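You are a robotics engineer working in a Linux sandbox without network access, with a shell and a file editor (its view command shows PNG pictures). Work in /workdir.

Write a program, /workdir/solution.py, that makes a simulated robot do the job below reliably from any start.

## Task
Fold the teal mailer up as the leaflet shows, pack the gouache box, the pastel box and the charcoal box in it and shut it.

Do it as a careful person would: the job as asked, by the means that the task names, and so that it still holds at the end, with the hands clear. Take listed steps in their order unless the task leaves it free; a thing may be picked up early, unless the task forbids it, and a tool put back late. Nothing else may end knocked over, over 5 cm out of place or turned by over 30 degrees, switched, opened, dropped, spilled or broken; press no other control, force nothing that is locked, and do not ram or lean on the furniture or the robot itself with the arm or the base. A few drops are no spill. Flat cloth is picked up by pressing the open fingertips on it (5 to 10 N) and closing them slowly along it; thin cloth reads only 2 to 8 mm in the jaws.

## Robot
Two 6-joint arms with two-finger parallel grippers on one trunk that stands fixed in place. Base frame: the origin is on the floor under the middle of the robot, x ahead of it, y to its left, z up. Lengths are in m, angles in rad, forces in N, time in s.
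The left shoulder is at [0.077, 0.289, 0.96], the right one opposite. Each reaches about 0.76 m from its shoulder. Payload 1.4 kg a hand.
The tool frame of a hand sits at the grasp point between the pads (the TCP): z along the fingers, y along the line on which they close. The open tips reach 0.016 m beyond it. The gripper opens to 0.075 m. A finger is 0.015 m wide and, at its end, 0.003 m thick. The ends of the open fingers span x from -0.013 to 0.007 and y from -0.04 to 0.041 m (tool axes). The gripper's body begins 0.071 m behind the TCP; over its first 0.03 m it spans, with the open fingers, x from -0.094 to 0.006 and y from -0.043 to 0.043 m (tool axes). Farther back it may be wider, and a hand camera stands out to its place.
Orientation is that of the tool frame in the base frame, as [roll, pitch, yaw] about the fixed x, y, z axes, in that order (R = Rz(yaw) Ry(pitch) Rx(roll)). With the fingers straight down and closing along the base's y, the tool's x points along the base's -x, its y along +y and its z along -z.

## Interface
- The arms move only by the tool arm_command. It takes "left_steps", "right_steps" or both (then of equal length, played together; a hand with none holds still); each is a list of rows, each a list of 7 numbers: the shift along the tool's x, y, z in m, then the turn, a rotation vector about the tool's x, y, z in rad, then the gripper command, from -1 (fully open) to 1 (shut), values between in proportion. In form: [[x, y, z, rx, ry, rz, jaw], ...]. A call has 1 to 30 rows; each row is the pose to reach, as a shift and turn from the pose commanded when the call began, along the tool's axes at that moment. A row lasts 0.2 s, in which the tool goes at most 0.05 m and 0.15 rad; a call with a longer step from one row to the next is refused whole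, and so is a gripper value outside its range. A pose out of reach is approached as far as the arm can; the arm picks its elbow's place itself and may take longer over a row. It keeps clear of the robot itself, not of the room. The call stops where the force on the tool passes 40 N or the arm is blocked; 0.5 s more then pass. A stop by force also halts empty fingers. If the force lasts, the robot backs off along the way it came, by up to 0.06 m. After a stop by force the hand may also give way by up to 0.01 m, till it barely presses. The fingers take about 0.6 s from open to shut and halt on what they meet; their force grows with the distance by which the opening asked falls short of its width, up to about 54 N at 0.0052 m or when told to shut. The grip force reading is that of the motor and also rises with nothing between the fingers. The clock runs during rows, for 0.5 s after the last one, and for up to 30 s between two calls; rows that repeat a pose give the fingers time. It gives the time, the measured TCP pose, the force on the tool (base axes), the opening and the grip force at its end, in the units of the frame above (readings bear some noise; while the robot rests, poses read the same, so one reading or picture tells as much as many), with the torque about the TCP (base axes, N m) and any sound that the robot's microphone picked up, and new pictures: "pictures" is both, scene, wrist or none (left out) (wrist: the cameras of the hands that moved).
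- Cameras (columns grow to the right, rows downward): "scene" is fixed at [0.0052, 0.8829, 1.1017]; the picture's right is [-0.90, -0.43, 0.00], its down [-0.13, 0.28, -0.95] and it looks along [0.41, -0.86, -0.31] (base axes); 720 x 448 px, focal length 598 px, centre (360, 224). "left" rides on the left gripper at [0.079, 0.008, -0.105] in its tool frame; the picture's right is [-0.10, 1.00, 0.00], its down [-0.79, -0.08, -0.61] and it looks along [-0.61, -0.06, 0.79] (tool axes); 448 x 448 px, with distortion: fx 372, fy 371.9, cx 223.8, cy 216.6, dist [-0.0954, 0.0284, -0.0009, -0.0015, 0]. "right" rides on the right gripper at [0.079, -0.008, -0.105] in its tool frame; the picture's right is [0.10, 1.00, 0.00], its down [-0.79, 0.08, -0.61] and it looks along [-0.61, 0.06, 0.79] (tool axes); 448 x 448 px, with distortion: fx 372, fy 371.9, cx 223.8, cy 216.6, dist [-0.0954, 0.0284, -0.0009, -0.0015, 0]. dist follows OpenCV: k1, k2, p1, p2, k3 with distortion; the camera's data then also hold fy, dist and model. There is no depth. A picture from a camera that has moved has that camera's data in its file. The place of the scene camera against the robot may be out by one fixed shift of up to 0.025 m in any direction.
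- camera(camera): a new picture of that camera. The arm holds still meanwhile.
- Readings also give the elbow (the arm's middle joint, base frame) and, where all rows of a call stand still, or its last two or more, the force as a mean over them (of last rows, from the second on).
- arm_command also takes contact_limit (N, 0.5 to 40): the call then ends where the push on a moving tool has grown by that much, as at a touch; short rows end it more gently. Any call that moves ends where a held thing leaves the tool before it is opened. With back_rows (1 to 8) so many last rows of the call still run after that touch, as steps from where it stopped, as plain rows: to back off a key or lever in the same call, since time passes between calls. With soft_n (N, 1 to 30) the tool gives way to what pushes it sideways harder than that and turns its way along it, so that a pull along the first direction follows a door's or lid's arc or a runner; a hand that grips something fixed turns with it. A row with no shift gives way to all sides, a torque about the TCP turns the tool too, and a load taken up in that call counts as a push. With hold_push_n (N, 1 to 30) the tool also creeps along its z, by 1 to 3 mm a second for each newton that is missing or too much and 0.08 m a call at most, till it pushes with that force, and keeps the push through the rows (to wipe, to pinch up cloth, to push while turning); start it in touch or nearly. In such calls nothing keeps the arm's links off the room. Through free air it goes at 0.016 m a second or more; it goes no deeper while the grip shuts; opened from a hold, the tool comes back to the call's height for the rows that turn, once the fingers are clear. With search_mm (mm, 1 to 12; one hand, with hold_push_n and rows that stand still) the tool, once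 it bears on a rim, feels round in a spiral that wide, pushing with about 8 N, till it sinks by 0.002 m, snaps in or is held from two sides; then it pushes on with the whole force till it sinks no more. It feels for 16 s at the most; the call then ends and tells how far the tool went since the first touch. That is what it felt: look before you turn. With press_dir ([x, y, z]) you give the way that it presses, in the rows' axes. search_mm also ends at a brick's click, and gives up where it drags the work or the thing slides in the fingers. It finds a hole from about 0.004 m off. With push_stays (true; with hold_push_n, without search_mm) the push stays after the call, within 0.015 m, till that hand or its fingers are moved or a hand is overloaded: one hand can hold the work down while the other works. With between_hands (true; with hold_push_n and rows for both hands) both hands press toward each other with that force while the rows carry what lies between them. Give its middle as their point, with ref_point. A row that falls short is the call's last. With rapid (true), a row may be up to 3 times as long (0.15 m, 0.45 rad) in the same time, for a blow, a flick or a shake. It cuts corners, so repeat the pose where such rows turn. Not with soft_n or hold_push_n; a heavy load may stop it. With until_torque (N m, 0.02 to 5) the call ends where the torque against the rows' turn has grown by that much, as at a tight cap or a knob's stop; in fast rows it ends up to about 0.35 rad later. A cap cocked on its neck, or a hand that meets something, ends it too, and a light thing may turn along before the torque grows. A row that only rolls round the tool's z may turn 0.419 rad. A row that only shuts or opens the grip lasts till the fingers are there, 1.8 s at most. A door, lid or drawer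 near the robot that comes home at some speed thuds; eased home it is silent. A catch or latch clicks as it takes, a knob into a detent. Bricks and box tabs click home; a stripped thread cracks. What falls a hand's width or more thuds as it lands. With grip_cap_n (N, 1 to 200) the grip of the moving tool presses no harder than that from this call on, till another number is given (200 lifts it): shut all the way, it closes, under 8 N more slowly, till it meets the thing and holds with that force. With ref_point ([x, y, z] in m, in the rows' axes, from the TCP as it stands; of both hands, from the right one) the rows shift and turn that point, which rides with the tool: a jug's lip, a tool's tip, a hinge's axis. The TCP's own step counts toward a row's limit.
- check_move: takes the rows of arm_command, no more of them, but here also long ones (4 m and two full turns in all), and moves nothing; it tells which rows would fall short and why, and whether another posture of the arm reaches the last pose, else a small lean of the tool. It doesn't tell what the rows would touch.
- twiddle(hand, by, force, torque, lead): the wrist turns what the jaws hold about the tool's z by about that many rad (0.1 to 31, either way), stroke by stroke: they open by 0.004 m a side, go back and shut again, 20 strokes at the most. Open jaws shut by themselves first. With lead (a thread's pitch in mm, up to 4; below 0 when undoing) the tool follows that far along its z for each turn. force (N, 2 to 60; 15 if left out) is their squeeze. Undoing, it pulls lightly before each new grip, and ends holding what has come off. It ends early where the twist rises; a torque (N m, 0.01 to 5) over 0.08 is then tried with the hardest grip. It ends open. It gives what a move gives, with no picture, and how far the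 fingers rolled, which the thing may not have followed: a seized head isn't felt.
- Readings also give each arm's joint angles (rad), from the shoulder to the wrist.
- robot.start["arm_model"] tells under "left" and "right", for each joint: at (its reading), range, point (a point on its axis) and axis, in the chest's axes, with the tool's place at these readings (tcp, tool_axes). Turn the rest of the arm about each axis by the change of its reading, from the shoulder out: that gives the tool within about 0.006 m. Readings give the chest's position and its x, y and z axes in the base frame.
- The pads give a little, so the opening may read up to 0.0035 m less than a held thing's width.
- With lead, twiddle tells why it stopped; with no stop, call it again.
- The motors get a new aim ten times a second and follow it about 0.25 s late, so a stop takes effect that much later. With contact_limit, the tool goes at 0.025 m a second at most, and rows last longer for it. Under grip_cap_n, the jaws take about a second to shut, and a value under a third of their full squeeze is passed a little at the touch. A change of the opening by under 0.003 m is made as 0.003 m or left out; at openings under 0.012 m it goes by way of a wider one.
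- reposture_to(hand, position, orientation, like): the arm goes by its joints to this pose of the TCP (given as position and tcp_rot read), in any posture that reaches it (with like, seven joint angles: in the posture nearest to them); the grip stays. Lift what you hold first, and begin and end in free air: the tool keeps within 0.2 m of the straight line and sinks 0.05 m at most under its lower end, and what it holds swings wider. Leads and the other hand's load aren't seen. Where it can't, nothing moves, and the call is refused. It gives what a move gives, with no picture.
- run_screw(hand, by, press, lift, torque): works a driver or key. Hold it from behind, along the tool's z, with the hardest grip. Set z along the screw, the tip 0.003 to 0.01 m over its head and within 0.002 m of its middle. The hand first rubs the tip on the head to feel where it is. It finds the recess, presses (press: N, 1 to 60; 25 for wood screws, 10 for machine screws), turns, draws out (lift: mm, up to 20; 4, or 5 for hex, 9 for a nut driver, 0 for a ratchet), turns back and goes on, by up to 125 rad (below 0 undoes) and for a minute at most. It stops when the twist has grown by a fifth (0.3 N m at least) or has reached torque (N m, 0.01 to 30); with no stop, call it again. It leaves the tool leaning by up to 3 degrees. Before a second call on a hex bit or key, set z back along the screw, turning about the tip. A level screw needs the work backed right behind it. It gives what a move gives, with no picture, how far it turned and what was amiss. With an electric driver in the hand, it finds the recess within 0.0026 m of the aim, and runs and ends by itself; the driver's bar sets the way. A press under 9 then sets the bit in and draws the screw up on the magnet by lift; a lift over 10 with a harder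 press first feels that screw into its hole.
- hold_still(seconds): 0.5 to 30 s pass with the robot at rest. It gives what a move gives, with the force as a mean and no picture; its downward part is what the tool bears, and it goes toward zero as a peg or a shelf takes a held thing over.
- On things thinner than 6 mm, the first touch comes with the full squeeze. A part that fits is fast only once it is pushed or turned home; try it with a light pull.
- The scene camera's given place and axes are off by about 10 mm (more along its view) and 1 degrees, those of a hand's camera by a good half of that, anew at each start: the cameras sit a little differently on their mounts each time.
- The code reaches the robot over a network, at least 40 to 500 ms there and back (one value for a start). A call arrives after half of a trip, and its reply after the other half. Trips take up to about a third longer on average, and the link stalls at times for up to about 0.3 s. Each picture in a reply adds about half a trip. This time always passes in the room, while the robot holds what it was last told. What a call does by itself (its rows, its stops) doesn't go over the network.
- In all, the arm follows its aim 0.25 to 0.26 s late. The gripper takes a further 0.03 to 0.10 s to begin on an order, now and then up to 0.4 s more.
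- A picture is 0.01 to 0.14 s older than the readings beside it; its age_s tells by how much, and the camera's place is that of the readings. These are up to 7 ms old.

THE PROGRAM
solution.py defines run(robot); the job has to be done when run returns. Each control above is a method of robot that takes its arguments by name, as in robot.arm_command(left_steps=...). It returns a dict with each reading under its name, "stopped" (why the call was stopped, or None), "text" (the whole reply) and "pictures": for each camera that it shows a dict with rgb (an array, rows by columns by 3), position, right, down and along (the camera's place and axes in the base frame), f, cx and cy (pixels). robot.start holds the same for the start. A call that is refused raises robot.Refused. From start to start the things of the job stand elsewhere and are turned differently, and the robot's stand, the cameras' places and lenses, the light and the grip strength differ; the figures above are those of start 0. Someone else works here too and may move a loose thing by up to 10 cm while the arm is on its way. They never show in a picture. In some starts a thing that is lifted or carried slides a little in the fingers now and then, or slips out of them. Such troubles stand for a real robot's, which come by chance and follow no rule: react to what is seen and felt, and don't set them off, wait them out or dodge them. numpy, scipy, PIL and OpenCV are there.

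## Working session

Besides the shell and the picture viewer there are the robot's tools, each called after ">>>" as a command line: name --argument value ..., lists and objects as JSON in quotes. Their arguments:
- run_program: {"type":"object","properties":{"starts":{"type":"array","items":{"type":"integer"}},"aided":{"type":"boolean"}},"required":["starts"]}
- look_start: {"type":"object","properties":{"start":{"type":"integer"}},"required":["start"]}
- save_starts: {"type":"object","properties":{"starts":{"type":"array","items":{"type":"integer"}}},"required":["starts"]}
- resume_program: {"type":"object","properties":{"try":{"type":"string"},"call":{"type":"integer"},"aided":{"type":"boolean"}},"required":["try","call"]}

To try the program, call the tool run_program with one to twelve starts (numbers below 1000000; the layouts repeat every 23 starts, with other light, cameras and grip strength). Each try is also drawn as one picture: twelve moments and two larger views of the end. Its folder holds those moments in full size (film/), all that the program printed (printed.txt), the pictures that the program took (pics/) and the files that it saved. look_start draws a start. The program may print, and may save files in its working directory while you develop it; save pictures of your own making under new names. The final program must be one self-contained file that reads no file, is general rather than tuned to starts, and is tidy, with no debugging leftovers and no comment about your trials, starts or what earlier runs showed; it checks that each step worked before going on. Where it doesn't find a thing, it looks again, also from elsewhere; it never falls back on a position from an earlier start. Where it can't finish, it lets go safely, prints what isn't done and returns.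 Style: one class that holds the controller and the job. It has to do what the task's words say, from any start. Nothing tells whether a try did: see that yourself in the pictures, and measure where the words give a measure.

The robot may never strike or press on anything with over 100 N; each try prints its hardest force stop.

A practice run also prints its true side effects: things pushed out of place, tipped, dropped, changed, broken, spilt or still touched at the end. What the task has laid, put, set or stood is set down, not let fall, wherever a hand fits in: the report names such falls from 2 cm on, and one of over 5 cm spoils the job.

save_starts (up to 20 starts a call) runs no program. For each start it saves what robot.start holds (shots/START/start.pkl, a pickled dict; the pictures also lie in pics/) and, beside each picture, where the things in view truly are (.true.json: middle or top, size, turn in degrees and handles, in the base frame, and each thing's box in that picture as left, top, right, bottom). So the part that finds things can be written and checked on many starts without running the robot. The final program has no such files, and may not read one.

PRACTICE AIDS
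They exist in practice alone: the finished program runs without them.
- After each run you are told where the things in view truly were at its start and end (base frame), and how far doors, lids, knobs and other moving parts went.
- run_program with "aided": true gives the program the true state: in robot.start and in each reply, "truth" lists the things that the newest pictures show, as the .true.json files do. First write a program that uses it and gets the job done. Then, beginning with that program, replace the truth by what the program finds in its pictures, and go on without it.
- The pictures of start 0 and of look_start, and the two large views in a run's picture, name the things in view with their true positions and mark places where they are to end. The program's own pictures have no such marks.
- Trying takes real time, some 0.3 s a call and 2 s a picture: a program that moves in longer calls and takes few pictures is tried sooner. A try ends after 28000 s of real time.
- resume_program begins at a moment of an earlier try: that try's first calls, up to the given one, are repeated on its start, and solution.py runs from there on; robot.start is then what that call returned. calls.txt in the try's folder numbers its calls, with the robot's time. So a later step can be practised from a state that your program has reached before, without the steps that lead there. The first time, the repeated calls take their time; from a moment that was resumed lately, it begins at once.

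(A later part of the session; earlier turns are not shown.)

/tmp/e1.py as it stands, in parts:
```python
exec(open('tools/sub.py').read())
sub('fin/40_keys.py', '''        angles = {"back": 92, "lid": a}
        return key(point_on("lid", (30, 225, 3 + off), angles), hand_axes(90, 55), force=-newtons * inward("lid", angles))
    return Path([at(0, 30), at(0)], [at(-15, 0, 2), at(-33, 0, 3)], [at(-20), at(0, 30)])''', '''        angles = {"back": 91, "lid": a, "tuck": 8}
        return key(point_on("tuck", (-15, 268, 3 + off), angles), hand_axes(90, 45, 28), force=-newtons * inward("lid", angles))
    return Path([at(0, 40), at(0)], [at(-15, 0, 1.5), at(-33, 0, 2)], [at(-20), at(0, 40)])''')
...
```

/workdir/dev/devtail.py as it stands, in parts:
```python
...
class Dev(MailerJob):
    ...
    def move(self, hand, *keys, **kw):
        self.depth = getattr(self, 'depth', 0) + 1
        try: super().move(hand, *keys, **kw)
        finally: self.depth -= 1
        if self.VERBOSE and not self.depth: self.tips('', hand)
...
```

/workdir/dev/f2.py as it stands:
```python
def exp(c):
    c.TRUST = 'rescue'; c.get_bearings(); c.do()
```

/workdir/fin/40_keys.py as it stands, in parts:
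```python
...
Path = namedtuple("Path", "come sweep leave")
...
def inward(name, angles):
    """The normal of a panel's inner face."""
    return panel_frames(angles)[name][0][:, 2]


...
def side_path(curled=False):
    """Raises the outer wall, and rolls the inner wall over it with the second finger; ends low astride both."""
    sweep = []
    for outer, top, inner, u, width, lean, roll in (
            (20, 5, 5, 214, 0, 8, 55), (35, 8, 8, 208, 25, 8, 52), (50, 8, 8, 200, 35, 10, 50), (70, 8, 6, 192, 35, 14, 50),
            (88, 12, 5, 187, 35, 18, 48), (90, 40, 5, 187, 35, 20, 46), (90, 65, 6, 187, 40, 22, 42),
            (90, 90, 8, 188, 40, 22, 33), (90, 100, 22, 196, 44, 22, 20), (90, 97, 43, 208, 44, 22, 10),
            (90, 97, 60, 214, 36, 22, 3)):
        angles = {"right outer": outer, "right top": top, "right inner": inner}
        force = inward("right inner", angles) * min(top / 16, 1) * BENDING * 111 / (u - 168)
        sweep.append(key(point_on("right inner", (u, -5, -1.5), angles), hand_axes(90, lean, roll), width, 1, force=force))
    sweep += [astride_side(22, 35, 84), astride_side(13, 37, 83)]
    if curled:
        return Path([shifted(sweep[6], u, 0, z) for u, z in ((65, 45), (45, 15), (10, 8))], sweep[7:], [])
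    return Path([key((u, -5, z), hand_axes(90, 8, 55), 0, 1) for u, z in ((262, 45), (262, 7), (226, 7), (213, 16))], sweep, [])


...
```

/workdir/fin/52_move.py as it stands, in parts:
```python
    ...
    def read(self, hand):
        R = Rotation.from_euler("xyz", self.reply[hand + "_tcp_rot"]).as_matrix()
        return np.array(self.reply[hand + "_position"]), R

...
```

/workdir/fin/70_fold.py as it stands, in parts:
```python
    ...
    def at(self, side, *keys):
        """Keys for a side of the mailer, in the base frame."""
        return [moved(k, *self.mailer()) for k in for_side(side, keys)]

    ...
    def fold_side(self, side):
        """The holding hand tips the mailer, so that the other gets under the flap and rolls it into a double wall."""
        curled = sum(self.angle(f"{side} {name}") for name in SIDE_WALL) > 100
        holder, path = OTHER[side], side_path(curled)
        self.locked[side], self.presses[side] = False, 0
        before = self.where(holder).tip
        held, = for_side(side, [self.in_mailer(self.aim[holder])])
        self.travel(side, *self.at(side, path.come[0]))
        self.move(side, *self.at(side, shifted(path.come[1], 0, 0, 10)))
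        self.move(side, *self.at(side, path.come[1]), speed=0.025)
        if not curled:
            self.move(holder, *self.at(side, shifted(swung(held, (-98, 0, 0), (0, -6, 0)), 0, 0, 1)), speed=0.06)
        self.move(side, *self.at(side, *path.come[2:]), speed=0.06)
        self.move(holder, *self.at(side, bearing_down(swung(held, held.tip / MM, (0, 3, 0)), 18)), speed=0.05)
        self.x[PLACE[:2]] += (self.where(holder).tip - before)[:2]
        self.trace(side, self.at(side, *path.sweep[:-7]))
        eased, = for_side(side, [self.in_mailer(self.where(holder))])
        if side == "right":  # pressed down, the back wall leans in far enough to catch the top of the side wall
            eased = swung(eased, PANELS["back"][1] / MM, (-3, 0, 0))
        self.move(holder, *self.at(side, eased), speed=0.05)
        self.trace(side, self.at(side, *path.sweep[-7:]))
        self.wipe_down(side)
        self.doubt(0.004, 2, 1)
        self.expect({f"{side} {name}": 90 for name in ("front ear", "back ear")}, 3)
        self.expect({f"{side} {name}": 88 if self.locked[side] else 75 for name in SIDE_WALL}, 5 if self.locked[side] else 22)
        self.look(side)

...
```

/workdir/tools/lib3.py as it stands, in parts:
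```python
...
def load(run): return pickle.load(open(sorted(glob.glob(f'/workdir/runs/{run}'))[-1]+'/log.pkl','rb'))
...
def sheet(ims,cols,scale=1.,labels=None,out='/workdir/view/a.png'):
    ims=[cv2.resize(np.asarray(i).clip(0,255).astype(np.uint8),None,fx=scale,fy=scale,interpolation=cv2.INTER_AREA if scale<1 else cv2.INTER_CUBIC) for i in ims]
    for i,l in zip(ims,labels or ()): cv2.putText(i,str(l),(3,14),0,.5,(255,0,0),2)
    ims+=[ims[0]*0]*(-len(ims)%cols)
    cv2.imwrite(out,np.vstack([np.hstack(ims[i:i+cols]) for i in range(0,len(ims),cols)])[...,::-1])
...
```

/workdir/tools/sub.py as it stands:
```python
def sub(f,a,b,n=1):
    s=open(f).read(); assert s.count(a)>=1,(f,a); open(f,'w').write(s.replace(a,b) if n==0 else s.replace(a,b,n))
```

```bash
cd /workdir && python3 - <<'EOF'
s=open('/tmp/e1.py').read()
s=s.replace('''force=-newtons * inward("lid", angles))
    return Path([at(0, 30)''','''force=-newtons * inward("lid", angles))

    return Path([at(0, 30)''').replace('''force=-newtons * inward("lid", angles))
    return Path([at(0, 40)''','''force=-newtons * inward("lid", angles))

    return Path([at(0, 40)''')
exec(s)
sub('fin/40_keys.py','((262, 45), (262, 7), (226, 7), (213, 16))','((262, 45), (262, 10), (228, 11), (213, 17))')
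sub('fin/70_fold.py','''        self.move(side, *self.at(side, path.come[1]), speed=0.025)
''','''        self.move(side, *self.at(side, path.come[1]), speed=0.025, exact=True)
''')
EOF
sed -i "s/c.TRUST = 'rescue'; //" dev/f2.py; ./mk2 dev/f2.py; cat tools/bad.py
```

```text
import sys,glob
for d in sorted(glob.glob(f'/workdir/runs/{sys.argv[1]}_start*')):
    L=open(d+'/log.txt').read().split('\n'); print('==',d[-12:],L[-2][:90])
    step='';mark=''
    for l in L:
        if l.startswith('#'): mark=l
        elif l.startswith('  ') and not l.startswith('   '): step=l.strip()
        if 'BAD' in l or 'JUMP' in l or l.startswith('!!') or 'Error' in l: print(' ',mark,step,'|',l.strip()[:int(sys.argv[2]) if sys.argv[2:] else 130])
```

>>> run_program --starts '[2,17,20,21,10,18,4,7]' --aided true

```text
start 2: the program ran to its end; ended at 611 s after 522 calls; force stops 0; side effects: none; picture: runs/072_start2/film.png
truly, at the start (base frame, m): teal mailer middle [0.304, 0.169, 0.741], turned -104.0 degrees; gouache box middle [0.481, -0.074, 0.748], turned 156.0 degrees; teal mailer inside top [0.308, 0.168, 0.743], turned -104.0 degrees; pastel box middle [0.271, -0.153, 0.748], turned -83.0 degrees; charcoal box middle [0.423, -0.208, 0.748], turned 47.0 degrees; teal mailer right outer wall middle [0.274, 0.041, 0.741], turned to -0.0 degrees (shut 90.0, open 0.0); teal mailer back wall middle [0.395, 0.147, 0.741], turned to -0.0 degrees (shut 90.0, open 0.0); teal mailer right back ear middle [0.365, 0.03, 0.741], turned to 0.0 degrees (shut 90.0, open 0.0); teal mailer right inner wall middle [0.256, -0.03, 0.741], turned to 0.0 degrees (shut 90.0, open 0.0); teal mailer front wall middle [0.215, 0.191, 0.741], turned to 0.0 degrees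 (shut 90.0, open 0.0); teal mailer right wall top middle [0.265, 0.005, 0.741], turned to 0.0 degrees (shut 90.0, open 0.0); teal mailer right front ear middle [0.187, 0.072, 0.741], turned to -0.0 degrees (shut 90.0, open 0.0); teal mailer lid middle [0.483, 0.126, 0.741], turned to -0.0 degrees (shut 90.0, open 0.0); teal mailer right lid wing middle [0.457, 0.017, 0.741], turned to 0.0 degrees (shut 90.0, open 0.0); teal mailer left outer wall middle [0.335, 0.297, 0.741], turned to -0.0 degrees (shut 90.0, open 0.0); teal mailer left back ear middle [0.421, 0.266, 0.741], turned to 0.0 degrees (shut 90.0, open 0.0)
truly, at the end (base frame, m): teal mailer middle [0.36, 0.078, 0.741], turned 5.0 degrees; gouache box middle [0.259, -0.283, 0.748], turned 96.0 degrees; teal mailer inside top [0.36, 0.082, 0.743], turned 5.0 degrees; pastel box middle [0.272, -0.162, 0.748], turned -88.0 degrees; teal mailer tuck flap middle [0.355, 0.143, 0.952], turned to 14.0 degrees (shut 90.0, open 0.0); teal mailer left lid wing middle [0.243, 0.139, 0.866], turned to 0.3 degrees (shut 90.0, open 0.0); teal mailer lid middle [0.354, 0.148, 0.865], turned to 6.1 degrees (shut 90.0, open 0.0); teal mailer left front ear middle [0.245, 0.003, 0.773], turned to -13.1 degrees (shut 90.0, open 0.0); teal mailer front wall middle [0.365, 0.018, 0.775], turned to 88.4 degrees (shut 90.0, open 0.0); teal mailer left back ear middle [0.234, 0.132, 0.773], turned to -0.7 degrees (shut 90.0, open 0.0); teal mailer right lid wing middle [0.466, 0.157, 0.866], turned to 0.2 degrees (shut 90.0, open 0.0); teal mailer back wall middle [0.355, 0.142, 0.775], turned to 82.1 degrees (shut 90.0, open 0.0); teal mailer left outer wall middle [0.228, 0.068, 0.742], turned to 0.0 degrees (shut 90.0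, open 0.0); teal mailer right front ear middle [0.486, 0.022, 0.773], turned to -13.1 degrees (shut 90.0, open 0.0); teal mailer left wall top middle [0.192, 0.065, 0.742], turned to -0.1 degrees (shut 90.0, open 0.0); teal mailer left inner wall middle [0.156, 0.062, 0.741], turned to -0.1 degrees (shut 90.0, open 0.0)
truly, parts that move: teal mailer right outer wall turns from 90 (shut) to 0 (open) degrees: -0 at the start, -0 to 0.7 on the way, 0.1 at the end; teal mailer back wall turns from 90 (shut) to 0 (open) degrees: -0 at the start, -0.1 to 143.2 on the way, 82.1 at the end; teal mailer right back ear turns from 90 (shut) to 0 (open) degrees: 0 at the start, -14.9 to 0.4 on the way, -0.7 at the end; teal mailer right inner wall turns from 90 (shut) to 0 (open) degrees: 0 at the start, -0.1 to 0 on the way, -0.1 at the end; teal mailer front wall turns from 90 (shut) to 0 (open) degrees: 0 at the start, -0.2 to 148 on the way, 88.4 at the end; teal mailer right wall top turns from 90 (shut) to 0 (open) degrees: 0 at the start, -0.2 to 0 on the way, -0.1 at the end; teal mailer right front ear turns from 90 (shut) to 0 (open) degrees: -0 at the start, -27.8 to 0.2 on the way, -13.1 at the end; teal mailer lid turns from 90 (shut) to 0 (open) degrees: -0 at the start, -0.1 to 18.2 on the way, 6.1 at the end

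start 17: the program ran to its end; ended at 1132 s after 1020 calls; force stops 0; side effects: none; picture: runs/072_start17/film.png
truly, at the start (base frame, m): teal mailer middle [0.431, -0.035, 0.742], turned -56.0 degrees; gouache box middle [0.548, -0.27, 0.751], turned 109.0 degrees; teal mailer inside top [0.434, -0.032, 0.743], turned -56.0 degrees; pastel box middle [0.363, -0.328, 0.748], turned 59.0 degrees; charcoal box middle [0.461, -0.34, 0.748], turned -101.0 degrees; teal mailer left front ear middle [0.287, 0.015, 0.741], turned to 0.0 degrees (shut 90.0, open 0.0); teal mailer left outer wall middle [0.357, 0.075, 0.742], turned to -0.0 degrees (shut 90.0, open 0.0); teal mailer left wall top middle [0.337, 0.106, 0.742], turned to -0.0 degrees (shut 90.0, open 0.0); teal mailer left inner wall middle [0.316, 0.136, 0.742], turned to -0.0 degrees (shut 90.0, open 0.0); teal mailer front wall middle [0.354, -0.086, 0.741], turned to 0.0 degrees (shut 90.0, open 0.0); teal mailer left back ear middle [0.439, 0.117, 0.742], turned to 0.0 degrees (shut 90.0, open 0.0); teal mailer right front ear middle [0.423, -0.186, 0.741], turned to -0.0 degrees (shut 90.0, open 0.0); teal mailer back wall middle [0.508, 0.017, 0.742], turned to -0.0 degrees (shut 90.0, open 0.0); teal mailer right inner wall middle [0.545, -0.205, 0.741], turned to -0.0 degrees (shut 90.0, open 0.0); teal mailer right wall top middle [0.525, -0.175, 0.742], turned to -0.0 degrees (shut 90.0, open 0.0); teal mailer right outer wall middle [0.504, -0.144, 0.742], turned to 0.0 degrees (shut 90.0, open 0.0)
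truly, at the end (base frame, m): teal mailer middle [0.472, 0.096, 0.741], turned -117.0 degrees; gouache box middle [0.53, -0.376, 0.748], turned -102.0 degrees; teal mailer inside top [0.476, 0.094, 0.743], turned -117.0 degrees; pastel box middle [0.352, -0.419, 0.748], turned -2.0 degrees; charcoal box middle [0.461, -0.34, 0.748], turned -101.0 degrees; teal mailer right lid wing middle [0.511, -0.048, 0.858], turned to 0.2 degrees (shut 90.0, open 0.0); teal mailer right inner wall middle [0.419, -0.01, 0.828], turned to 12.5 degrees (shut 90.0, open 0.0); teal mailer tuck flap middle [0.593, 0.036, 0.937], turned to 11.0 degrees (shut 90.0, open 0.0); teal mailer right wall top middle [0.41, -0.028, 0.797], turned to 59.3 degrees (shut 90.0, open 0.0); teal mailer lid middle [0.561, 0.052, 0.858], turned to -17.3 degrees (shut 90.0, open 0.0); teal mailer right back ear middle [0.464, -0.009, 0.778], turned to 83.5 degrees (shut 90.0, open 0.0); teal mailer right outer wall middle [0.419, -0.01, 0.768], turned to 51.8 degrees (shut 90.0, open 0.0); teal mailer right front ear middle [0.399, 0.026, 0.775], turned to 88.8 degrees (shut 90.0, open 0.0); teal mailer back wall middle [0.531, 0.067, 0.775], turned to 78.9 degrees (shut 90.0, open 0.0); teal mailer front wall middle [0.418, 0.123, 0.775], turned to 87.8 degrees (shut 90.0, open 0.0); teal mailer left lid wing middle [0.611, 0.152, 0.858], turned to 0.3 degrees (shut 90.0, open 0.0)
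truly, parts that move: teal mailer left front ear turns from 90 (shut) to 0 (open) degrees: 0 at the start, -27.8 to 153.5 on the way, 88.5 at the end; teal mailer left outer wall turns from 90 (shut) to 0 (open) degrees: -0 at the start, -0.9 to 5.2 on the way, 0.1 at the end; teal mailer left wall top turns from 90 (shut) to 0 (open) degrees: -0 at the start, -0.1 to 0.1 on the way, -0 at the end; teal mailer left inner wall turns from 90 (shut) to 0 (open) degrees: -0 at the start, -0.1 to -0 on the way, -0.1 at the end; teal mailer front wall turns from 90 (shut) to 0 (open) degrees: 0 at the start, -0.1 to 148 on the way, 87.8 at the end; teal mailer left back ear turns from 90 (shut) to 0 (open) degrees: 0 at the start, -14.9 to 147.6 on the way, 85.8 at the end; teal mailer right front ear turns from 90 (shut) to 0 (open) degrees: -0 at the start, -27.8 to 153.1 on the way, 88.8 at the end; teal mailer back wall turns from 90 (shut) to 0 (open) degrees: -0 at the start, -0.1 to 143.2 on the way, 78.9 at the end

start 20: the program ran to its end; ended at 1103 s after 951 calls; force stops 2, the hardest at 40 N; side effects: gift box front is still touched; picture: runs/072_start20/film.png
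truly, at the start (base frame, m): teal mailer middle [0.344, 0.182, 0.741], turned -86.0 degrees; gouache box middle [0.486, -0.192, 0.748], turned 172.0 degrees; teal mailer inside top [0.348, 0.183, 0.743], turned -86.0 degrees; pastel box middle [0.305, -0.193, 0.748], turned -2.0 degrees; charcoal box middle [0.395, -0.244, 0.748], turned -97.0 degrees; teal mailer right outer wall middle [0.354, 0.051, 0.741], turned to -0.0 degrees (shut 90.0, open 0.0); teal mailer right front ear middle [0.262, 0.055, 0.741], turned to -0.0 degrees (shut 90.0, open 0.0); teal mailer front wall middle [0.252, 0.176, 0.741], turned to -0.0 degrees (shut 90.0, open 0.0); teal mailer right inner wall middle [0.359, -0.022, 0.741], turned to 0.0 degrees (shut 90.0, open 0.0); teal mailer right wall top middle [0.356, 0.014, 0.741], turned to 0.0 degrees (shut 90.0, open 0.0); teal mailer right back ear middle [0.444, 0.068, 0.741], turned to 0.0 degrees (shut 90.0, open 0.0); teal mailer back wall middle [0.436, 0.189, 0.741], turned to -0.0 degrees (shut 90.0, open 0.0); teal mailer left front ear middle [0.244, 0.297, 0.741], turned to -0.0 degrees (shut 90.0, open 0.0); teal mailer left outer wall middle [0.335, 0.314, 0.741], turned to -0.0 degrees (shut 90.0, open 0.0); teal mailer right lid wing middle [0.535, 0.084, 0.741], turned to 0.0 degrees (shut 90.0, open 0.0); teal mailer left back ear middle [0.426, 0.31, 0.741], turned to 0.0 degrees (shut 90.0, open 0.0)
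truly, at the end (base frame, m): teal mailer middle [0.455, 0.073, 0.742], turned -103.0 degrees; gouache box middle [0.504, -0.315, 0.748], turned 89.0 degrees; teal mailer inside top [0.459, 0.072, 0.743], turned -103.0 degrees; pastel box middle [0.253, -0.178, 0.748], turned 73.0 degrees; charcoal box middle [0.247, -0.312, 0.748], turned -73.0 degrees; teal mailer front wall middle [0.401, 0.086, 0.775], turned to 96.2 degrees (shut 90.0, open 0.0); teal mailer left front ear middle [0.424, 0.205, 0.774], turned to -12.4 degrees (shut 90.0, open 0.0); teal mailer left outer wall middle [0.486, 0.201, 0.742], turned to 0.2 degrees (shut 90.0, open 0.0); teal mailer right inner wall middle [0.413, -0.103, 0.778], turned to 26.3 degrees (shut 90.0, open 0.0); teal mailer left wall top middle [0.494, 0.237, 0.742], turned to 0.6 degrees (shut 90.0, open 0.0); teal mailer back wall middle [0.527, 0.056, 0.772], turned to 64.2 degrees (shut 90.0, open 0.0); teal mailer left back ear middle [0.555, 0.174, 0.77], turned to -1.1 degrees (shut 90.0, open 0.0); teal mailer right lid wing middle [0.522, -0.048, 0.863], turned to 53.1 degrees (shut 90.0, open 0.0); teal mailer right wall top middle [0.416, -0.09, 0.745], turned to 44.2 degrees (shut 90.0, open 0.0); teal mailer right back ear middle [0.481, -0.044, 0.78], turned to 60.2 degrees (shut 90.0, open 0.0); teal mailer left inner wall middle [0.503, 0.272, 0.742], turned to 0.3 degrees (shut 90.0, open 0.0)
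truly, parts that move: teal mailer right outer wall turns from 90 (shut) to 0 (open) degrees: -0 at the start, -0 to 5.7 on the way, 0.4 at the end; teal mailer right front ear turns from 90 (shut) to 0 (open) degrees: -0 at the start, -32.8 to 15 on the way, 2.2 at the end; teal mailer front wall turns from 90 (shut) to 0 (open) degrees: -0 at the start, -0 to 147.7 on the way, 96.2 at the end; teal mailer right inner wall turns from 90 (shut) to 0 (open) degrees: 0 at the start, -0.1 to 52.1 on the way, 26.3 at the end; teal mailer right wall top turns from 90 (shut) to 0 (open) degrees: 0 at the start, -0.1 to 88.1 on the way, 44.2 at the end; teal mailer right back ear turns from 90 (shut) to 0 (open) degrees: 0 at the start, -13.7 to 106.5 on the way, 60.2 at the end; teal mailer back wall turns from 90 (shut) to 0 (open) degrees: -0 at the start, -0.2 to 142.6 on the way, 64.2 at the end; teal mailer left front ear turns from 90 (shut) to 0 (open) degrees: -0 at the start, -27.4 to -0 on the way, -12.4 at the end

start 21: the program ran to its end; ended at 1188 s after 918 calls; force stops 0; side effects: none; picture: runs/072_start21/film.png
truly, at the start (base frame, m): teal mailer middle [0.324, 0.179, 0.741], turned -33.0 degrees; gouache box middle [0.571, -0.037, 0.748], turned -87.0 degrees; teal mailer inside top [0.327, 0.182, 0.743], turned -33.0 degrees; pastel box middle [0.441, -0.158, 0.748], turned -40.0 degrees; charcoal box middle [0.469, -0.063, 0.748], turned -43.0 degrees; teal mailer back wall middle [0.375, 0.257, 0.741], turned to -0.0 degrees (shut 90.0, open 0.0); teal mailer left back ear middle [0.272, 0.322, 0.741], turned to 0.0 degrees (shut 90.0, open 0.0); teal mailer left outer wall middle [0.214, 0.251, 0.741], turned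 to -0.0 degrees (shut 90.0, open 0.0); teal mailer front wall middle [0.274, 0.102, 0.741], turned to 0.0 degrees (shut 90.0, open 0.0); teal mailer right front ear middle [0.376, 0.037, 0.741], turned to -0.0 degrees (shut 90.0, open 0.0); teal mailer lid middle [0.424, 0.333, 0.741], turned to -0.0 degrees (shut 90.0, open 0.0); teal mailer right back ear middle [0.476, 0.189, 0.741], turned to 0.0 degrees (shut 90.0, open 0.0); teal mailer left wall top middle [0.183, 0.271, 0.741], turned to 0.0 degrees (shut 90.0, open 0.0); teal mailer right outer wall middle [0.435, 0.107, 0.741], turned to -0.0 degrees (shut 90.0, open 0.0); teal mailer left front ear middle [0.173, 0.169, 0.741], turned to -0.0 degrees (shut 90.0, open 0.0); teal mailer left lid wing middle [0.331, 0.394, 0.741], turned to 0.0 degrees (shut 90.0, open 0.0)
truly, at the end (base frame, m): teal mailer middle [0.281, -0.073, 0.742], turned 13.0 degrees; teal mailer inside top [0.28, -0.069, 0.743], turned 13.0 degrees; pastel box middle [0.471, -0.234, 0.748], turned -23.0 degrees; charcoal box middle [0.554, -0.138, 0.748], turned 5.0 degrees; teal mailer left front ear middle [0.184, -0.19, 0.739], turned to -0.0 degrees (shut 90.0, open 0.0); teal mailer left outer wall middle [0.153, -0.104, 0.739], turned to -1.3 degrees (shut 90.0, open 0.0); teal mailer left wall top middle [0.117, -0.113, 0.738], turned to 0.0 degrees (shut 90.0, open 0.0); teal mailer front wall middle [0.303, -0.163, 0.741], turned to 0.3 degrees (shut 90.0, open 0.0); teal mailer left inner wall middle [0.082, -0.121, 0.737], turned to 0.1 degrees (shut 90.0, open 0.0); teal mailer left back ear middle [0.142, -0.013, 0.741], turned to 1.0 degrees (shut 90.0, open 0.0); teal mailer tuck flap middle [0.218, 0.19, 0.743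], turned to -0.1 degrees (shut 90.0, open 0.0); teal mailer back wall middle [0.26, 0.017, 0.742], turned to -0.2 degrees (shut 90.0, open 0.0); teal mailer right front ear middle [0.42, -0.134, 0.743], turned to 0.9 degrees (shut 90.0, open 0.0); teal mailer right lid wing middle [0.347, 0.131, 0.744], turned to 0.1 degrees (shut 90.0, open 0.0); teal mailer lid middle [0.238, 0.105, 0.743], turned to -0.4 degrees (shut 90.0, open 0.0); teal mailer right outer wall middle [0.41, -0.043, 0.743], turned to -1.3 degrees (shut 90.0, open 0.0)
truly, parts that move: teal mailer back wall turns from 90 (shut) to 0 (open) degrees: -0 at the start, -1.2 to 0.1 on the way, -0.2 at the end; teal mailer left back ear turns from 90 (shut) to 0 (open) degrees: 0 at the start, 0 to 1.5 on the way, 1 at the end; teal mailer left outer wall turns from 90 (shut) to 0 (open) degrees: -0 at the start, -1.4 to 0.1 on the way, -1.3 at the end; teal mailer front wall turns from 90 (shut) to 0 (open) degrees: 0 at the start, 0 to 1.4 on the way, 0.3 at the end; teal mailer right front ear turns from 90 (shut) to 0 (open) degrees: -0 at the start, -0 to 2.8 on the way, 0.9 at the end; teal mailer lid turns from 90 (shut) to 0 (open) degrees: -0 at the start, -0.5 to -0 on the way, -0.4 at the end; teal mailer right back ear turns from 90 (shut) to 0 (open) degrees: 0 at the start, 0 to 0 on the way, -0 at the end; teal mailer left wall top turns from 90 (shut) to 0 (open) degrees: 0 at the start, -0.1 to 0 on the way, 0 at the end

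start 10: the program ran to its end; ended at 825 s after 599 calls; force stops 0; side effects: gift box left inner is still touched; picture: runs/072_start10/film.png
truly, at the start (base frame, m): teal mailer middle [0.301, 0.126, 0.742], turned -23.0 degrees; gouache box middle [0.662, -0.037, 0.748], turned 129.0 degrees; teal mailer inside top [0.302, 0.13, 0.743], turned -23.0 degrees; pastel box middle [0.489, -0.151, 0.748], turned 118.0 degrees; charcoal box middle [0.578, -0.074, 0.748], turned -34.0 degrees; teal mailer right front ear middle [0.377, -0.005, 0.742], turned to -0.0 degrees (shut 90.0, open 0.0); teal mailer back wall middle [0.336, 0.211, 0.742], turned to 0.0 degrees (shut 90.0, open 0.0); teal mailer front wall middle [0.265, 0.041, 0.742], turned to -0.0 degrees (shut 90.0, open 0.0); teal mailer right outer wall middle [0.422, 0.075, 0.742], turned to 0.0 degrees (shut 90.0, open 0.0); teal mailer left outer wall middle [0.179, 0.177, 0.742], turned to 0.0 degrees (shut 90.0, open 0.0); teal mailer right back ear middle [0.448, 0.163, 0.742], turned to -0.0 degrees (shut 90.0, open 0.0); teal mailer left back ear middle [0.224, 0.257, 0.742], turned to -0.0 degrees (shut 90.0, open 0.0); teal mailer left front ear middle [0.153, 0.089, 0.742], turned to -0.0 degrees (shut 90.0, open 0.0); teal mailer right wall top middle [0.456, 0.061, 0.742], turned to -0.0 degrees (shut 90.0, open 0.0); teal mailer left wall top middle [0.145, 0.191, 0.742], turned to -0.0 degrees (shut 90.0, open 0.0); teal mailer lid middle [0.372, 0.295, 0.742], turned to -0.0 degrees (shut 90.0, open 0.0)
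truly, at the end (base frame, m): teal mailer middle [0.325, 0.041, 0.742], turned -5.0 degrees; gouache box middle [0.6, 0.068, 0.748], turned 123.0 degrees; teal mailer inside top [0.326, 0.045, 0.743], turned -5.0 degrees; pastel box middle [0.636, -0.18, 0.764], turned -150.0 degrees; charcoal box middle [0.634, -0.18, 0.748], turned 32.0 degrees; teal mailer back wall middle [0.332, 0.133, 0.742], turned to -0.0 degrees (shut 90.0, open 0.0); teal mailer lid middle [0.34, 0.224, 0.741], turned to 0.0 degrees (shut 90.0, open 0.0); teal mailer right back ear middle [0.453, 0.122, 0.742], turned to 0.0 degrees (shut 90.0, open 0.0); teal mailer right lid wing middle [0.451, 0.215, 0.742], turned to 0.0 degrees (shut 90.0, open 0.0); teal mailer right outer wall middle [0.457, 0.031, 0.742], turned to 0.3 degrees (shut 90.0, open 0.0); teal mailer left back ear middle [0.211, 0.141, 0.742], turned to 0.0 degrees (shut 90.0, open 0.0); teal mailer left lid wing middle [0.228, 0.233, 0.742], turned to 0.0 degrees (shut 90.0, open 0.0); teal mailer tuck flap middle [0.346, 0.311, 0.742], turned to 0.0 degrees (shut 90.0, open 0.0); teal mailer right wall top middle [0.494, 0.028, 0.742], turned to -0.3 degrees (shut 90.0, open 0.0); teal mailer left outer wall middle [0.194, 0.051, 0.742], turned to 0.0 degrees (shut 90.0, open 0.0); teal mailer front wall middle [0.318, -0.051, 0.742], turned to 0.0 degrees (shut 90.0, open 0.0)
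truly, parts that move: teal mailer right front ear turns from 90 (shut) to 0 (open) degrees: -0 at the start, -0 to -0 on the way, 0 at the end; teal mailer back wall turns from 90 (shut) to 0 (open) degrees: 0 at the start, 0 to 0 on the way, -0 at the end; teal mailer front wall turns from 90 (shut) to 0 (open) degrees: -0 at the start, -0 to 0.1 on the way, 0 at the end; teal mailer right outer wall turns from 90 (shut) to 0 (open) degrees: 0 at the start, 0 to 0.4 on the way, 0.3 at the end; teal mailer left outer wall turns from 90 (shut) to 0 (open) degrees: 0 at the start, 0 to 0 on the way, 0 at the end; teal mailer right back ear turns from 90 (shut) to 0 (open) degrees: -0 at the start, -0 to 0.1 on the way, 0 at the end; teal mailer left back ear turns from 90 (shut) to 0 (open) degrees: -0 at the start, -0 to -0 on the way, 0 at the end; teal mailer left front ear turns from 90 (shut) to 0 (open) degrees: -0 at the start, -0 to 0.1 on the way, 0.1 at the end

start 18: the program ran to its end; ended at 1063 s after 1066 calls; force stops 0; side effects: gift box left back ear is still touched; picture: runs/072_start18/film.png
truly, at the start (base frame, m): teal mailer middle [0.328, 0.04, 0.741], turned -63.0 degrees; gouache box middle [0.447, -0.325, 0.748], turned -38.0 degrees; teal mailer inside top [0.332, 0.042, 0.743], turned -63.0 degrees; pastel box middle [0.322, -0.321, 0.748], turned 6.0 degrees; charcoal box middle [0.405, -0.192, 0.751], turned 28.0 degrees; teal mailer front wall middle [0.246, -0.001, 0.741], turned to 0.0 degrees (shut 90.0, open 0.0); teal mailer right front ear middle [0.301, -0.109, 0.741], turned to -0.0 degrees (shut 90.0, open 0.0); teal mailer right inner wall middle [0.42, -0.144, 0.741], turned to -0.0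 degrees (shut 90.0, open 0.0); teal mailer left front ear middle [0.192, 0.108, 0.741], turned to -0.0 degrees (shut 90.0, open 0.0); teal mailer right wall top middle [0.404, -0.111, 0.742], turned to -0.0 degrees (shut 90.0, open 0.0); teal mailer left outer wall middle [0.269, 0.158, 0.741], turned to -0.0 degrees (shut 90.0, open 0.0); teal mailer right outer wall middle [0.387, -0.078, 0.742], turned to 0.0 degrees (shut 90.0, open 0.0); teal mailer back wall middle [0.411, 0.081, 0.741], turned to -0.0 degrees (shut 90.0, open 0.0); teal mailer left wall top middle [0.253, 0.191, 0.741], turned to 0.0 degrees (shut 90.0, open 0.0); teal mailer left back ear middle [0.355, 0.189, 0.741], turned to 0.0 degrees (shut 90.0, open 0.0); teal mailer left inner wall middle [0.236, 0.223, 0.741], turned to 0.0 degrees (shut 90.0, open 0.0)
truly, at the end (base frame, m): teal mailer middle [0.436, 0.094, 0.743], turned -107.0 degrees; gouache box middle [0.469, -0.391, 0.748], turned 7.0 degrees; pastel box middle [0.319, -0.391, 0.748], turned 2.0 degrees; charcoal box middle [0.259, -0.197, 0.748], turned -62.0 degrees; teal mailer left back ear middle [0.505, 0.165, 0.783], turned to 105.1 degrees (shut 90.0, open 0.0); teal mailer left front ear middle [0.432, 0.196, 0.776], turned to 86.7 degrees (shut 90.0, open 0.0); teal mailer left outer wall middle [0.474, 0.221, 0.744], turned to -0.0 degrees (shut 90.0, open 0.0); teal mailer right inner wall middle [0.391, -0.056, 0.786], turned to 5.4 degrees (shut 90.0, open 0.0); teal mailer left lid wing middle [0.58, 0.167, 0.853], turned to 0.0 degrees (shut 90.0, open 0.0); teal mailer back wall middle [0.504, 0.074, 0.774], turned to 69.3 degrees (shut 90.0, open 0.0); teal mailer right wall top middle [0.389, -0.064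, 0.751], turned to 92.9 degrees (shut 90.0, open 0.0); teal mailer left wall top middle [0.484, 0.256, 0.744], turned to 0.0 degrees (shut 90.0, open 0.0); teal mailer lid middle [0.548, 0.06, 0.851], turned to -16.3 degrees (shut 90.0, open 0.0); teal mailer front wall middle [0.379, 0.111, 0.776], turned to 89.2 degrees (shut 90.0, open 0.0); teal mailer right outer wall middle [0.398, -0.032, 0.745], turned to 5.9 degrees (shut 90.0, open 0.0); teal mailer left inner wall middle [0.494, 0.291, 0.745], turned to -0.1 degrees (shut 90.0, open 0.0)
truly, parts that move: teal mailer front wall turns from 90 (shut) to 0 (open) degrees: 0 at the start, 0 to 148.5 on the way, 89.2 at the end; teal mailer right front ear turns from 90 (shut) to 0 (open) degrees: -0 at the start, -28.5 to 146.8 on the way, 84.9 at the end; teal mailer right inner wall turns from 90 (shut) to 0 (open) degrees: -0 at the start, -0.1 to 17.5 on the way, 5.4 at the end; teal mailer left front ear turns from 90 (shut) to 0 (open) degrees: -0 at the start, -28.5 to 150.8 on the way, 86.7 at the end; teal mailer right wall top turns from 90 (shut) to 0 (open) degrees: -0 at the start, -0.1 to 156.5 on the way, 92.9 at the end; teal mailer left outer wall turns from 90 (shut) to 0 (open) degrees: -0 at the start, -0 to 4.7 on the way, -0 at the end; teal mailer right outer wall turns from 90 (shut) to 0 (open) degrees: 0 at the start, 0 to 24.1 on the way, 5.9 at the end; teal mailer back wall turns from 90 (shut) to 0 (open) degrees: -0 at the start, -0 to 144.2 on the way, 69.3 at the end

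start 4: the program ran to its end; ended at 1232 s after 1052 calls; force stops 0; side effects: gift box left back ear is still touched; picture: runs/072_start4/film.png
truly, at the start (base frame, m): teal mailer middle [0.372, 0.177, 0.742], turned -39.0 degrees; gouache box middle [0.33, -0.091, 0.748], turned 29.0 degrees; teal mailer inside top [0.375, 0.18, 0.743], turned -39.0 degrees; pastel box middle [0.318, -0.24, 0.748], turned -105.0 degrees; charcoal box middle [0.451, -0.267, 0.748], turned 138.0 degrees; teal mailer front wall middle [0.314, 0.106, 0.742], turned to -0.0 degrees (shut 90.0, open 0.0); teal mailer left front ear middle [0.221, 0.183, 0.742], turned to -0.0 degrees (shut 90.0, open 0.0); teal mailer left outer wall middle [0.27, 0.261, 0.742], turned to -0.0 degrees (shut 90.0, open 0.0); teal mailer left wall top middle [0.242, 0.284, 0.742], turned to -0.0 degrees (shut 90.0, open 0.0); teal mailer right front ear middle [0.408, 0.029, 0.742], turned to -0.0 degrees (shut 90.0, open 0.0); teal mailer back wall middle [0.431, 0.248, 0.742], turned to -0.0 degrees (shut 90.0, open 0.0); teal mailer right outer wall middle [0.474, 0.093, 0.742], turned to 0.0 degrees (shut 90.0, open 0.0); teal mailer left back ear middle [0.336, 0.324, 0.742], turned to -0.0 degrees (shut 90.0, open 0.0); teal mailer left inner wall middle [0.214, 0.307, 0.742], turned to -0.0 degrees (shut 90.0, open 0.0); teal mailer right wall top middle [0.502, 0.069, 0.742], turned to -0.0 degrees (shut 90.0, open 0.0); teal mailer right back ear middle [0.524, 0.17, 0.742], turned to -0.0 degrees (shut 90.0, open 0.0)
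truly, at the end (base frame, m): teal mailer middle [0.51, 0.047, 0.746], turned -89.0 degrees; teal mailer inside top [0.514, 0.047, 0.748], turned -89.0 degrees; pastel box middle [0.279, -0.287, 0.748], turned -90.0 degrees; charcoal box middle [0.475, -0.39, 0.748], turned -128.0 degrees; teal mailer left back ear middle [0.547, 0.142, 0.787], turned to 87.5 degrees (shut 90.0, open 0.0); teal mailer left front ear middle [0.473, 0.14, 0.785], turned to 90.3 degrees (shut 90.0, open 0.0); teal mailer left outer wall middle [0.508, 0.179, 0.752], turned to 0.3 degrees (shut 90.0, open 0.0); teal mailer left wall top middle [0.507, 0.216, 0.754], turned to 0.0 degrees (shut 90.0, open 0.0); teal mailer left lid wing middle [0.606, 0.155, 0.868], turned to 0.1 degrees (shut 90.0, open 0.0); teal mailer back wall middle [0.575, 0.047, 0.779], turned to 79.6 degrees (shut 90.0, open 0.0); teal mailer right front ear middle [0.476, -0.051, 0.776], turned to 87.4 degrees (shut 90.0, open 0.0); teal mailer right inner wall middle [0.512, -0.11, 0.788], turned to 1.3 degrees (shut 90.0, open 0.0); teal mailer front wall middle [0.448, 0.045, 0.779], turned to 85.3 degrees (shut 90.0, open 0.0); teal mailer lid middle [0.607, 0.043, 0.863], turned to -17.1 degrees (shut 90.0, open 0.0); teal mailer right wall top middle [0.512, -0.117, 0.752], turned to 94.2 degrees (shut 90.0, open 0.0); teal mailer right outer wall middle [0.512, -0.084, 0.745], turned to 9.1 degrees (shut 90.0, open 0.0)
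truly, parts that move: teal mailer front wall turns from 90 (shut) to 0 (open) degrees: -0 at the start, -0 to 148.4 on the way, 85.3 at the end; teal mailer left front ear turns from 90 (shut) to 0 (open) degrees: -0 at the start, -27.8 to 156.2 on the way, 90.3 at the end; teal mailer left outer wall turns from 90 (shut) to 0 (open) degrees: -0 at the start, -0 to 5.2 on the way, 0.3 at the end; teal mailer left wall top turns from 90 (shut) to 0 (open) degrees: -0 at the start, -0.1 to 0.1 on the way, 0 at the end; teal mailer right front ear turns from 90 (shut) to 0 (open) degrees: -0 at the start, -27.8 to 152.8 on the way, 87.4 at the end; teal mailer back wall turns from 90 (shut) to 0 (open) degrees: -0 at the start, -0.1 to 144.2 on the way, 79.6 at the end; teal mailer right outer wall turns from 90 (shut) to 0 (open) degrees: 0 at the start, 0 to 23.9 on the way, 9.1 at the end; teal mailer left back ear turns from 90 (shut) to 0 (open) degrees: -0 at the start, -17.9 to 146.3 on the way, 87.5 at the end

start 7: the program ran to its end; ended at 1513 s after 1133 calls; force stops 0; side effects: none; picture: runs/072_start7/film.png
truly, at the start (base frame, m): teal mailer middle [0.405, 0.099, 0.742], turned -101.0 degrees; gouache box middle [0.415, -0.22, 0.748], turned 111.0 degrees; teal mailer inside top [0.409, 0.099, 0.743], turned -101.0 degrees; pastel box middle [0.506, -0.294, 0.748], turned -106.0 degrees; charcoal box middle [0.352, -0.405, 0.748], turned -16.0 degrees; teal mailer right front ear middle [0.292, -0.002, 0.742], turned to -0.0 degrees (shut 90.0, open 0.0); teal mailer front wall middle [0.314, 0.117, 0.742], turned to -0.0 degrees (shut 90.0, open 0.0); teal mailer right outer wall middle [0.38, -0.03, 0.742],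 turned to 0.0 degrees (shut 90.0, open 0.0); teal mailer right wall top middle [0.373, -0.066, 0.742], turned to -0.0 degrees (shut 90.0, open 0.0); teal mailer right inner wall middle [0.366, -0.102, 0.742], turned to -0.0 degrees (shut 90.0, open 0.0); teal mailer left front ear middle [0.339, 0.236, 0.742], turned to -0.0 degrees (shut 90.0, open 0.0); teal mailer right back ear middle [0.471, -0.037, 0.742], turned to -0.0 degrees (shut 90.0, open 0.0); teal mailer back wall middle [0.496, 0.082, 0.742], turned to 0.0 degrees (shut 90.0, open 0.0); teal mailer left outer wall middle [0.43, 0.229, 0.742], turned to 0.0 degrees (shut 90.0, open 0.0); teal mailer left wall top middle [0.437, 0.265, 0.742], turned to -0.0 degrees (shut 90.0, open 0.0); teal mailer left back ear middle [0.518, 0.201, 0.742], turned to -0.0 degrees (shut 90.0, open 0.0)
truly, at the end (base frame, m): teal mailer middle [0.418, 0.018, 0.741], turned -104.0 degrees; teal mailer left wall top middle [0.441, 0.11, 0.808], turned to 93.5 degrees (shut 90.0, open 0.0); teal mailer right wall top middle [0.395, -0.074, 0.808], turned to 90.9 degrees (shut 90.0, open 0.0); teal mailer left outer wall middle [0.441, 0.114, 0.775], turned to 89.6 degrees (shut 90.0, open 0.0); teal mailer right outer wall middle [0.394, -0.078, 0.775], turned to 89.6 degrees (shut 90.0, open 0.0); teal mailer left lid wing middle [0.439, 0.101, 0.781], turned to 93.1 degrees (shut 90.0, open 0.0); teal mailer right inner wall middle [0.396, -0.071, 0.775], turned to 88.5 degrees (shut 90.0, open 0.0); teal mailer right lid wing middle [0.399, -0.064, 0.781], turned to 96.7 degrees (shut 90.0, open 0.0); teal mailer front wall middle [0.36, 0.032, 0.775], turned to 89.4 degrees (shut 90.0, open 0.0); teal mailer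 tuck flap middle [0.363, 0.031, 0.774], turned to 88.2 degrees (shut 90.0, open 0.0); teal mailer lid middle [0.418, 0.018, 0.806], turned to 91.4 degrees (shut 90.0, open 0.0); orange triangle middle [0.485, 0.481, 0.752], turned 0.0 degrees; teal mailer back wall middle [0.474, 0.004, 0.775], turned to 90.9 degrees (shut 90.0, open 0.0)
truly, parts that move: teal mailer right front ear turns from 90 (shut) to 0 (open) degrees: -0 at the start, -27.8 to 156.4 on the way, 89.5 at the end; teal mailer front wall turns from 90 (shut) to 0 (open) degrees: -0 at the start, -0 to 147.8 on the way, 89.4 at the end; teal mailer right outer wall turns from 90 (shut) to 0 (open) degrees: 0 at the start, 0 to 90.4 on the way, 89.6 at the end; teal mailer right wall top turns from 90 (shut) to 0 (open) degrees: -0 at the start, -0.1 to 99.9 on the way, 90.9 at the end; teal mailer right inner wall turns from 90 (shut) to 0 (open) degrees: -0 at the start, -0.1 to 103 on the way, 88.5 at the end; teal mailer left front ear turns from 90 (shut) to 0 (open) degrees: -0 at the start, -27.8 to 153.5 on the way, 89.5 at the end; teal mailer right back ear turns from 90 (shut) to 0 (open) degrees: -0 at the start, -16.5 to 142.5 on the way, 89.5 at the end; teal mailer back wall turns from 90 (shut) to 0 (open) degrees: 0 at the start, 0 to 143.6 on the way, 90.9 at the end
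```

```bash
cd /workdir; for s in 4 18 17; do echo "== $s"; sed -n '/lean_lid/,$p' runs/072_start$s/log.txt | grep -v "glance\|take_hold" | cut -c1-140 | head -$((s==17?16:7)); done
```

```text
== 4
  lean_lid 
   look 11 r2 m0.63 c0.94 @449,67,-103 err -0,2,1 B=92 L=-18(-15) lbe=90(86)
#358
  fold_side right
   look 12 r3 m0.55 c0.93 @450,66,-104 err 1,1,-0 B=88 lbe=92(86) ro=5 rt=91(58) ri=-0(39)
#395
  fold_side right
== 18
  lean_lid 
   look 12 r2 m0.61 c0.94 @446,106,-103 err -2,0,1 B=92 L=-17(-20) T=10?(13) lbe=91(83)
#373
  fold_side right
   look 13 r3 m0.47 c0.91 @446,102,-103 err -2,-0,0 B=88(90) lbe=92(83) ro=6? rt=88? ri=4(93) rbe=82(91)
#409
  fold_side right
== 17
  lean_lid 
   look 11 r2 m0.59 c0.95 @456,67,-104 err 0,-1,0 B=92 L=-18 lbe=90(86)
#361
  fold_side right
   look 12 r2 m0.28 c0.91 @456,72,-106 err 1,-4,1 B=89 lbe=95(86) ro=62?(45) rt=54(81) ri=6(104) rbe=87?(90)
#395
  fold_side right
   look 13 r2 m0.45 c0.93 @458,79,-109 err -1,-1,0 tilt1 lbe=99(86) ro=66?(51) rt=59(62) BAD
#423
  fold_side right
   JUMP teal mailer 445 [-18.  -9.  -2.]
   look 14 r3 m0.51 c0.91 @460,80,-110 err 1,-3,-0 tilt1 B=85 lbe=102(86) ro=66?(52) rt=59(69) ri=6(-5) BAD
#453
  fold_side right
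   look 15 r2 m0.40 c0.91 @464,81,-113 err 2,-4,-1 tilt1 lbe=106(86) ro=68?(51) rt=59(30) ri=6(40) rbe=86?(90) BAD
#479
```

```bash
cd /workdir && for s in 2 20; do echo "== $s"; sed -n '/fold_ears right/,$p' runs/072_start$s/log.txt | grep -v "glance" | cut -c1-140 | head -14; done; grep -h "~" runs/072_start{4,7,17,18}/log.txt | cut -c1-70
```

```text
== 2
  fold_ears right
  take_hold right front wall
!! right ears: the left hand cannot reach its aim
   look 11 r2 m0.53 c0.91 @353,77,4 err -1,1,-1
#265
  fold_ears right
  take_hold right front wall
!! right ears: the left hand cannot reach its aim
   look 12 r2 m0.51 c0.89 @352,77,4 err -2,1,-1
#279
  fold_ears right
  take_hold right front wall
!! right ears: the left hand cannot reach its aim
   look 13 r2 m0.52 c0.96 @352,77,4 err -2,2,-1
== 20
  fold_ears right
  take_hold right front wall
  carry left 12
 ~0.05 ~0.04 ~0.03 ~0.06 ~0.08 ~0.16 ~0.14   look 9 r15 m0.27 c0.77 @439,119,-100 err 3,-1,0 F=97 B=73(76) ro=2(8) rt=48(22) ri=19(7) rbe=-1
   look 10 r10 m0.39 c0.86 @439,130,-101 err 0,-3,-0 F=88 rt=33 ri=15(12)
  take_hold right front wall
   JUMP teal mailer 348 [ 1. 33. -1.]
   look 11 r15 m0.37 c0.91 @418,152,-99 err -0,1,0 F=96 B=68 T=13?(6) lt=-0(4) rt=39(44) ri=12(8) rfe=3(5) rbe=51 rw=53(47)
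#401
  fold_ears right
  take_hold right front wall
  carry left 12
 ~0.05 ~0.00 ~0.01   look 12 r2 m0.25 c0.88 @471,59,-106 err 1,7,-0 tilt1 F=91(96) T=13?(6) rt=39(45) ri=12(7) rw=53(48) BAD
   look 13 r5 m0.44 c0.82 @470,51,-106 err -0,-2,-0 F=88 T=13?(7) lt=0(4)
 ~0.03 ~0.05 ~0.04 ~0.01 ~0.03 ~0.03   look 8 r2 m0.55 c0.96 @447,68,-
         ~~~^^^
                      ~~~~^^
    ~~~~~~~~~~^^^^^^^^^^^^^^^^^^^^^^^^^^^^^^^^^^^^^^^^^^^^^^^^^^^^^^^^
           ~~~~~~~~~~~~~^^^^^^^^^^^^^^^^^^^^^^^^^^^
 ~0.02 ~0.04 ~0.05 ~0.02 ~0.02 ~0.03 ~0.02   look 11 r2 m0.66 c0.96 @4
 ~0.05 ~0.03   look 17 l2 m0.54 c0.96 @434,3,-93 err -0,-1,0 tilt1 lbe
 ~0.04   JUMP gouache box 604 [-18.  13.   0.]
 ~0.04   look 24 r2 m0.62 c0.75 @412,20,-103 err 1,1,-0 li=86(90)
 ~0.05 ~0.05 ~0.04 ~0.03 ~0.06 ~0.04 ~0.02   look 8 r2 m0.57 c0.96 @45
         ~~~^^^
                      ~~~~^^
    ~~~~~~~~~~^^^^^^^^^^^^^^^^^^^^^^^^^^^^^^^^^^^^^^^^^^^^^^^^^^^^^^^^
           ~~~~~~~~~~~~~^^^^^^^^^^^^^^^^^^^^^^^^^^^
 ~0.08 ~0.04 ~0.06 ~0.04 ~0.02 ~0.02 ~0.03   look 9 r2 m0.70 c0.95 @44
         ~~~^^^
                      ~~~~^^
    ~~~~~~~~~~^^^^^^^^^^^^^^^^^^^^^^^^^^^^^^^^^^^^^^^^^^^^^^^^^^^^^^^^
           ~~~~~~~~~~~~~^^^^^^^^^^^^^^^^^^^^^^^^^^^
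```

```bash
cd /workdir
cat > /tmp/e3.py <<'EOF'
import sys,glob,pickle; sys.path.insert(0,'tools'); from lib3 import *
L=pickle.load(open(f'runs/072_start20/log.pkl','rb')); n=L['looks'][9]['views'][0]
ims=[cv2.imdecode(L['views'][i]['picture']['rgb'],1) for i in (n-8,n-4,n-3,n-2,n-1,n,n+1,n+3)]
sheet(ims,4,.62,labels=[n-8,n-4,n-3,n-2,n-1,n,n+1,n+3])
EOF
python3 /tmp/e3.py
```

```text
(no output)
```

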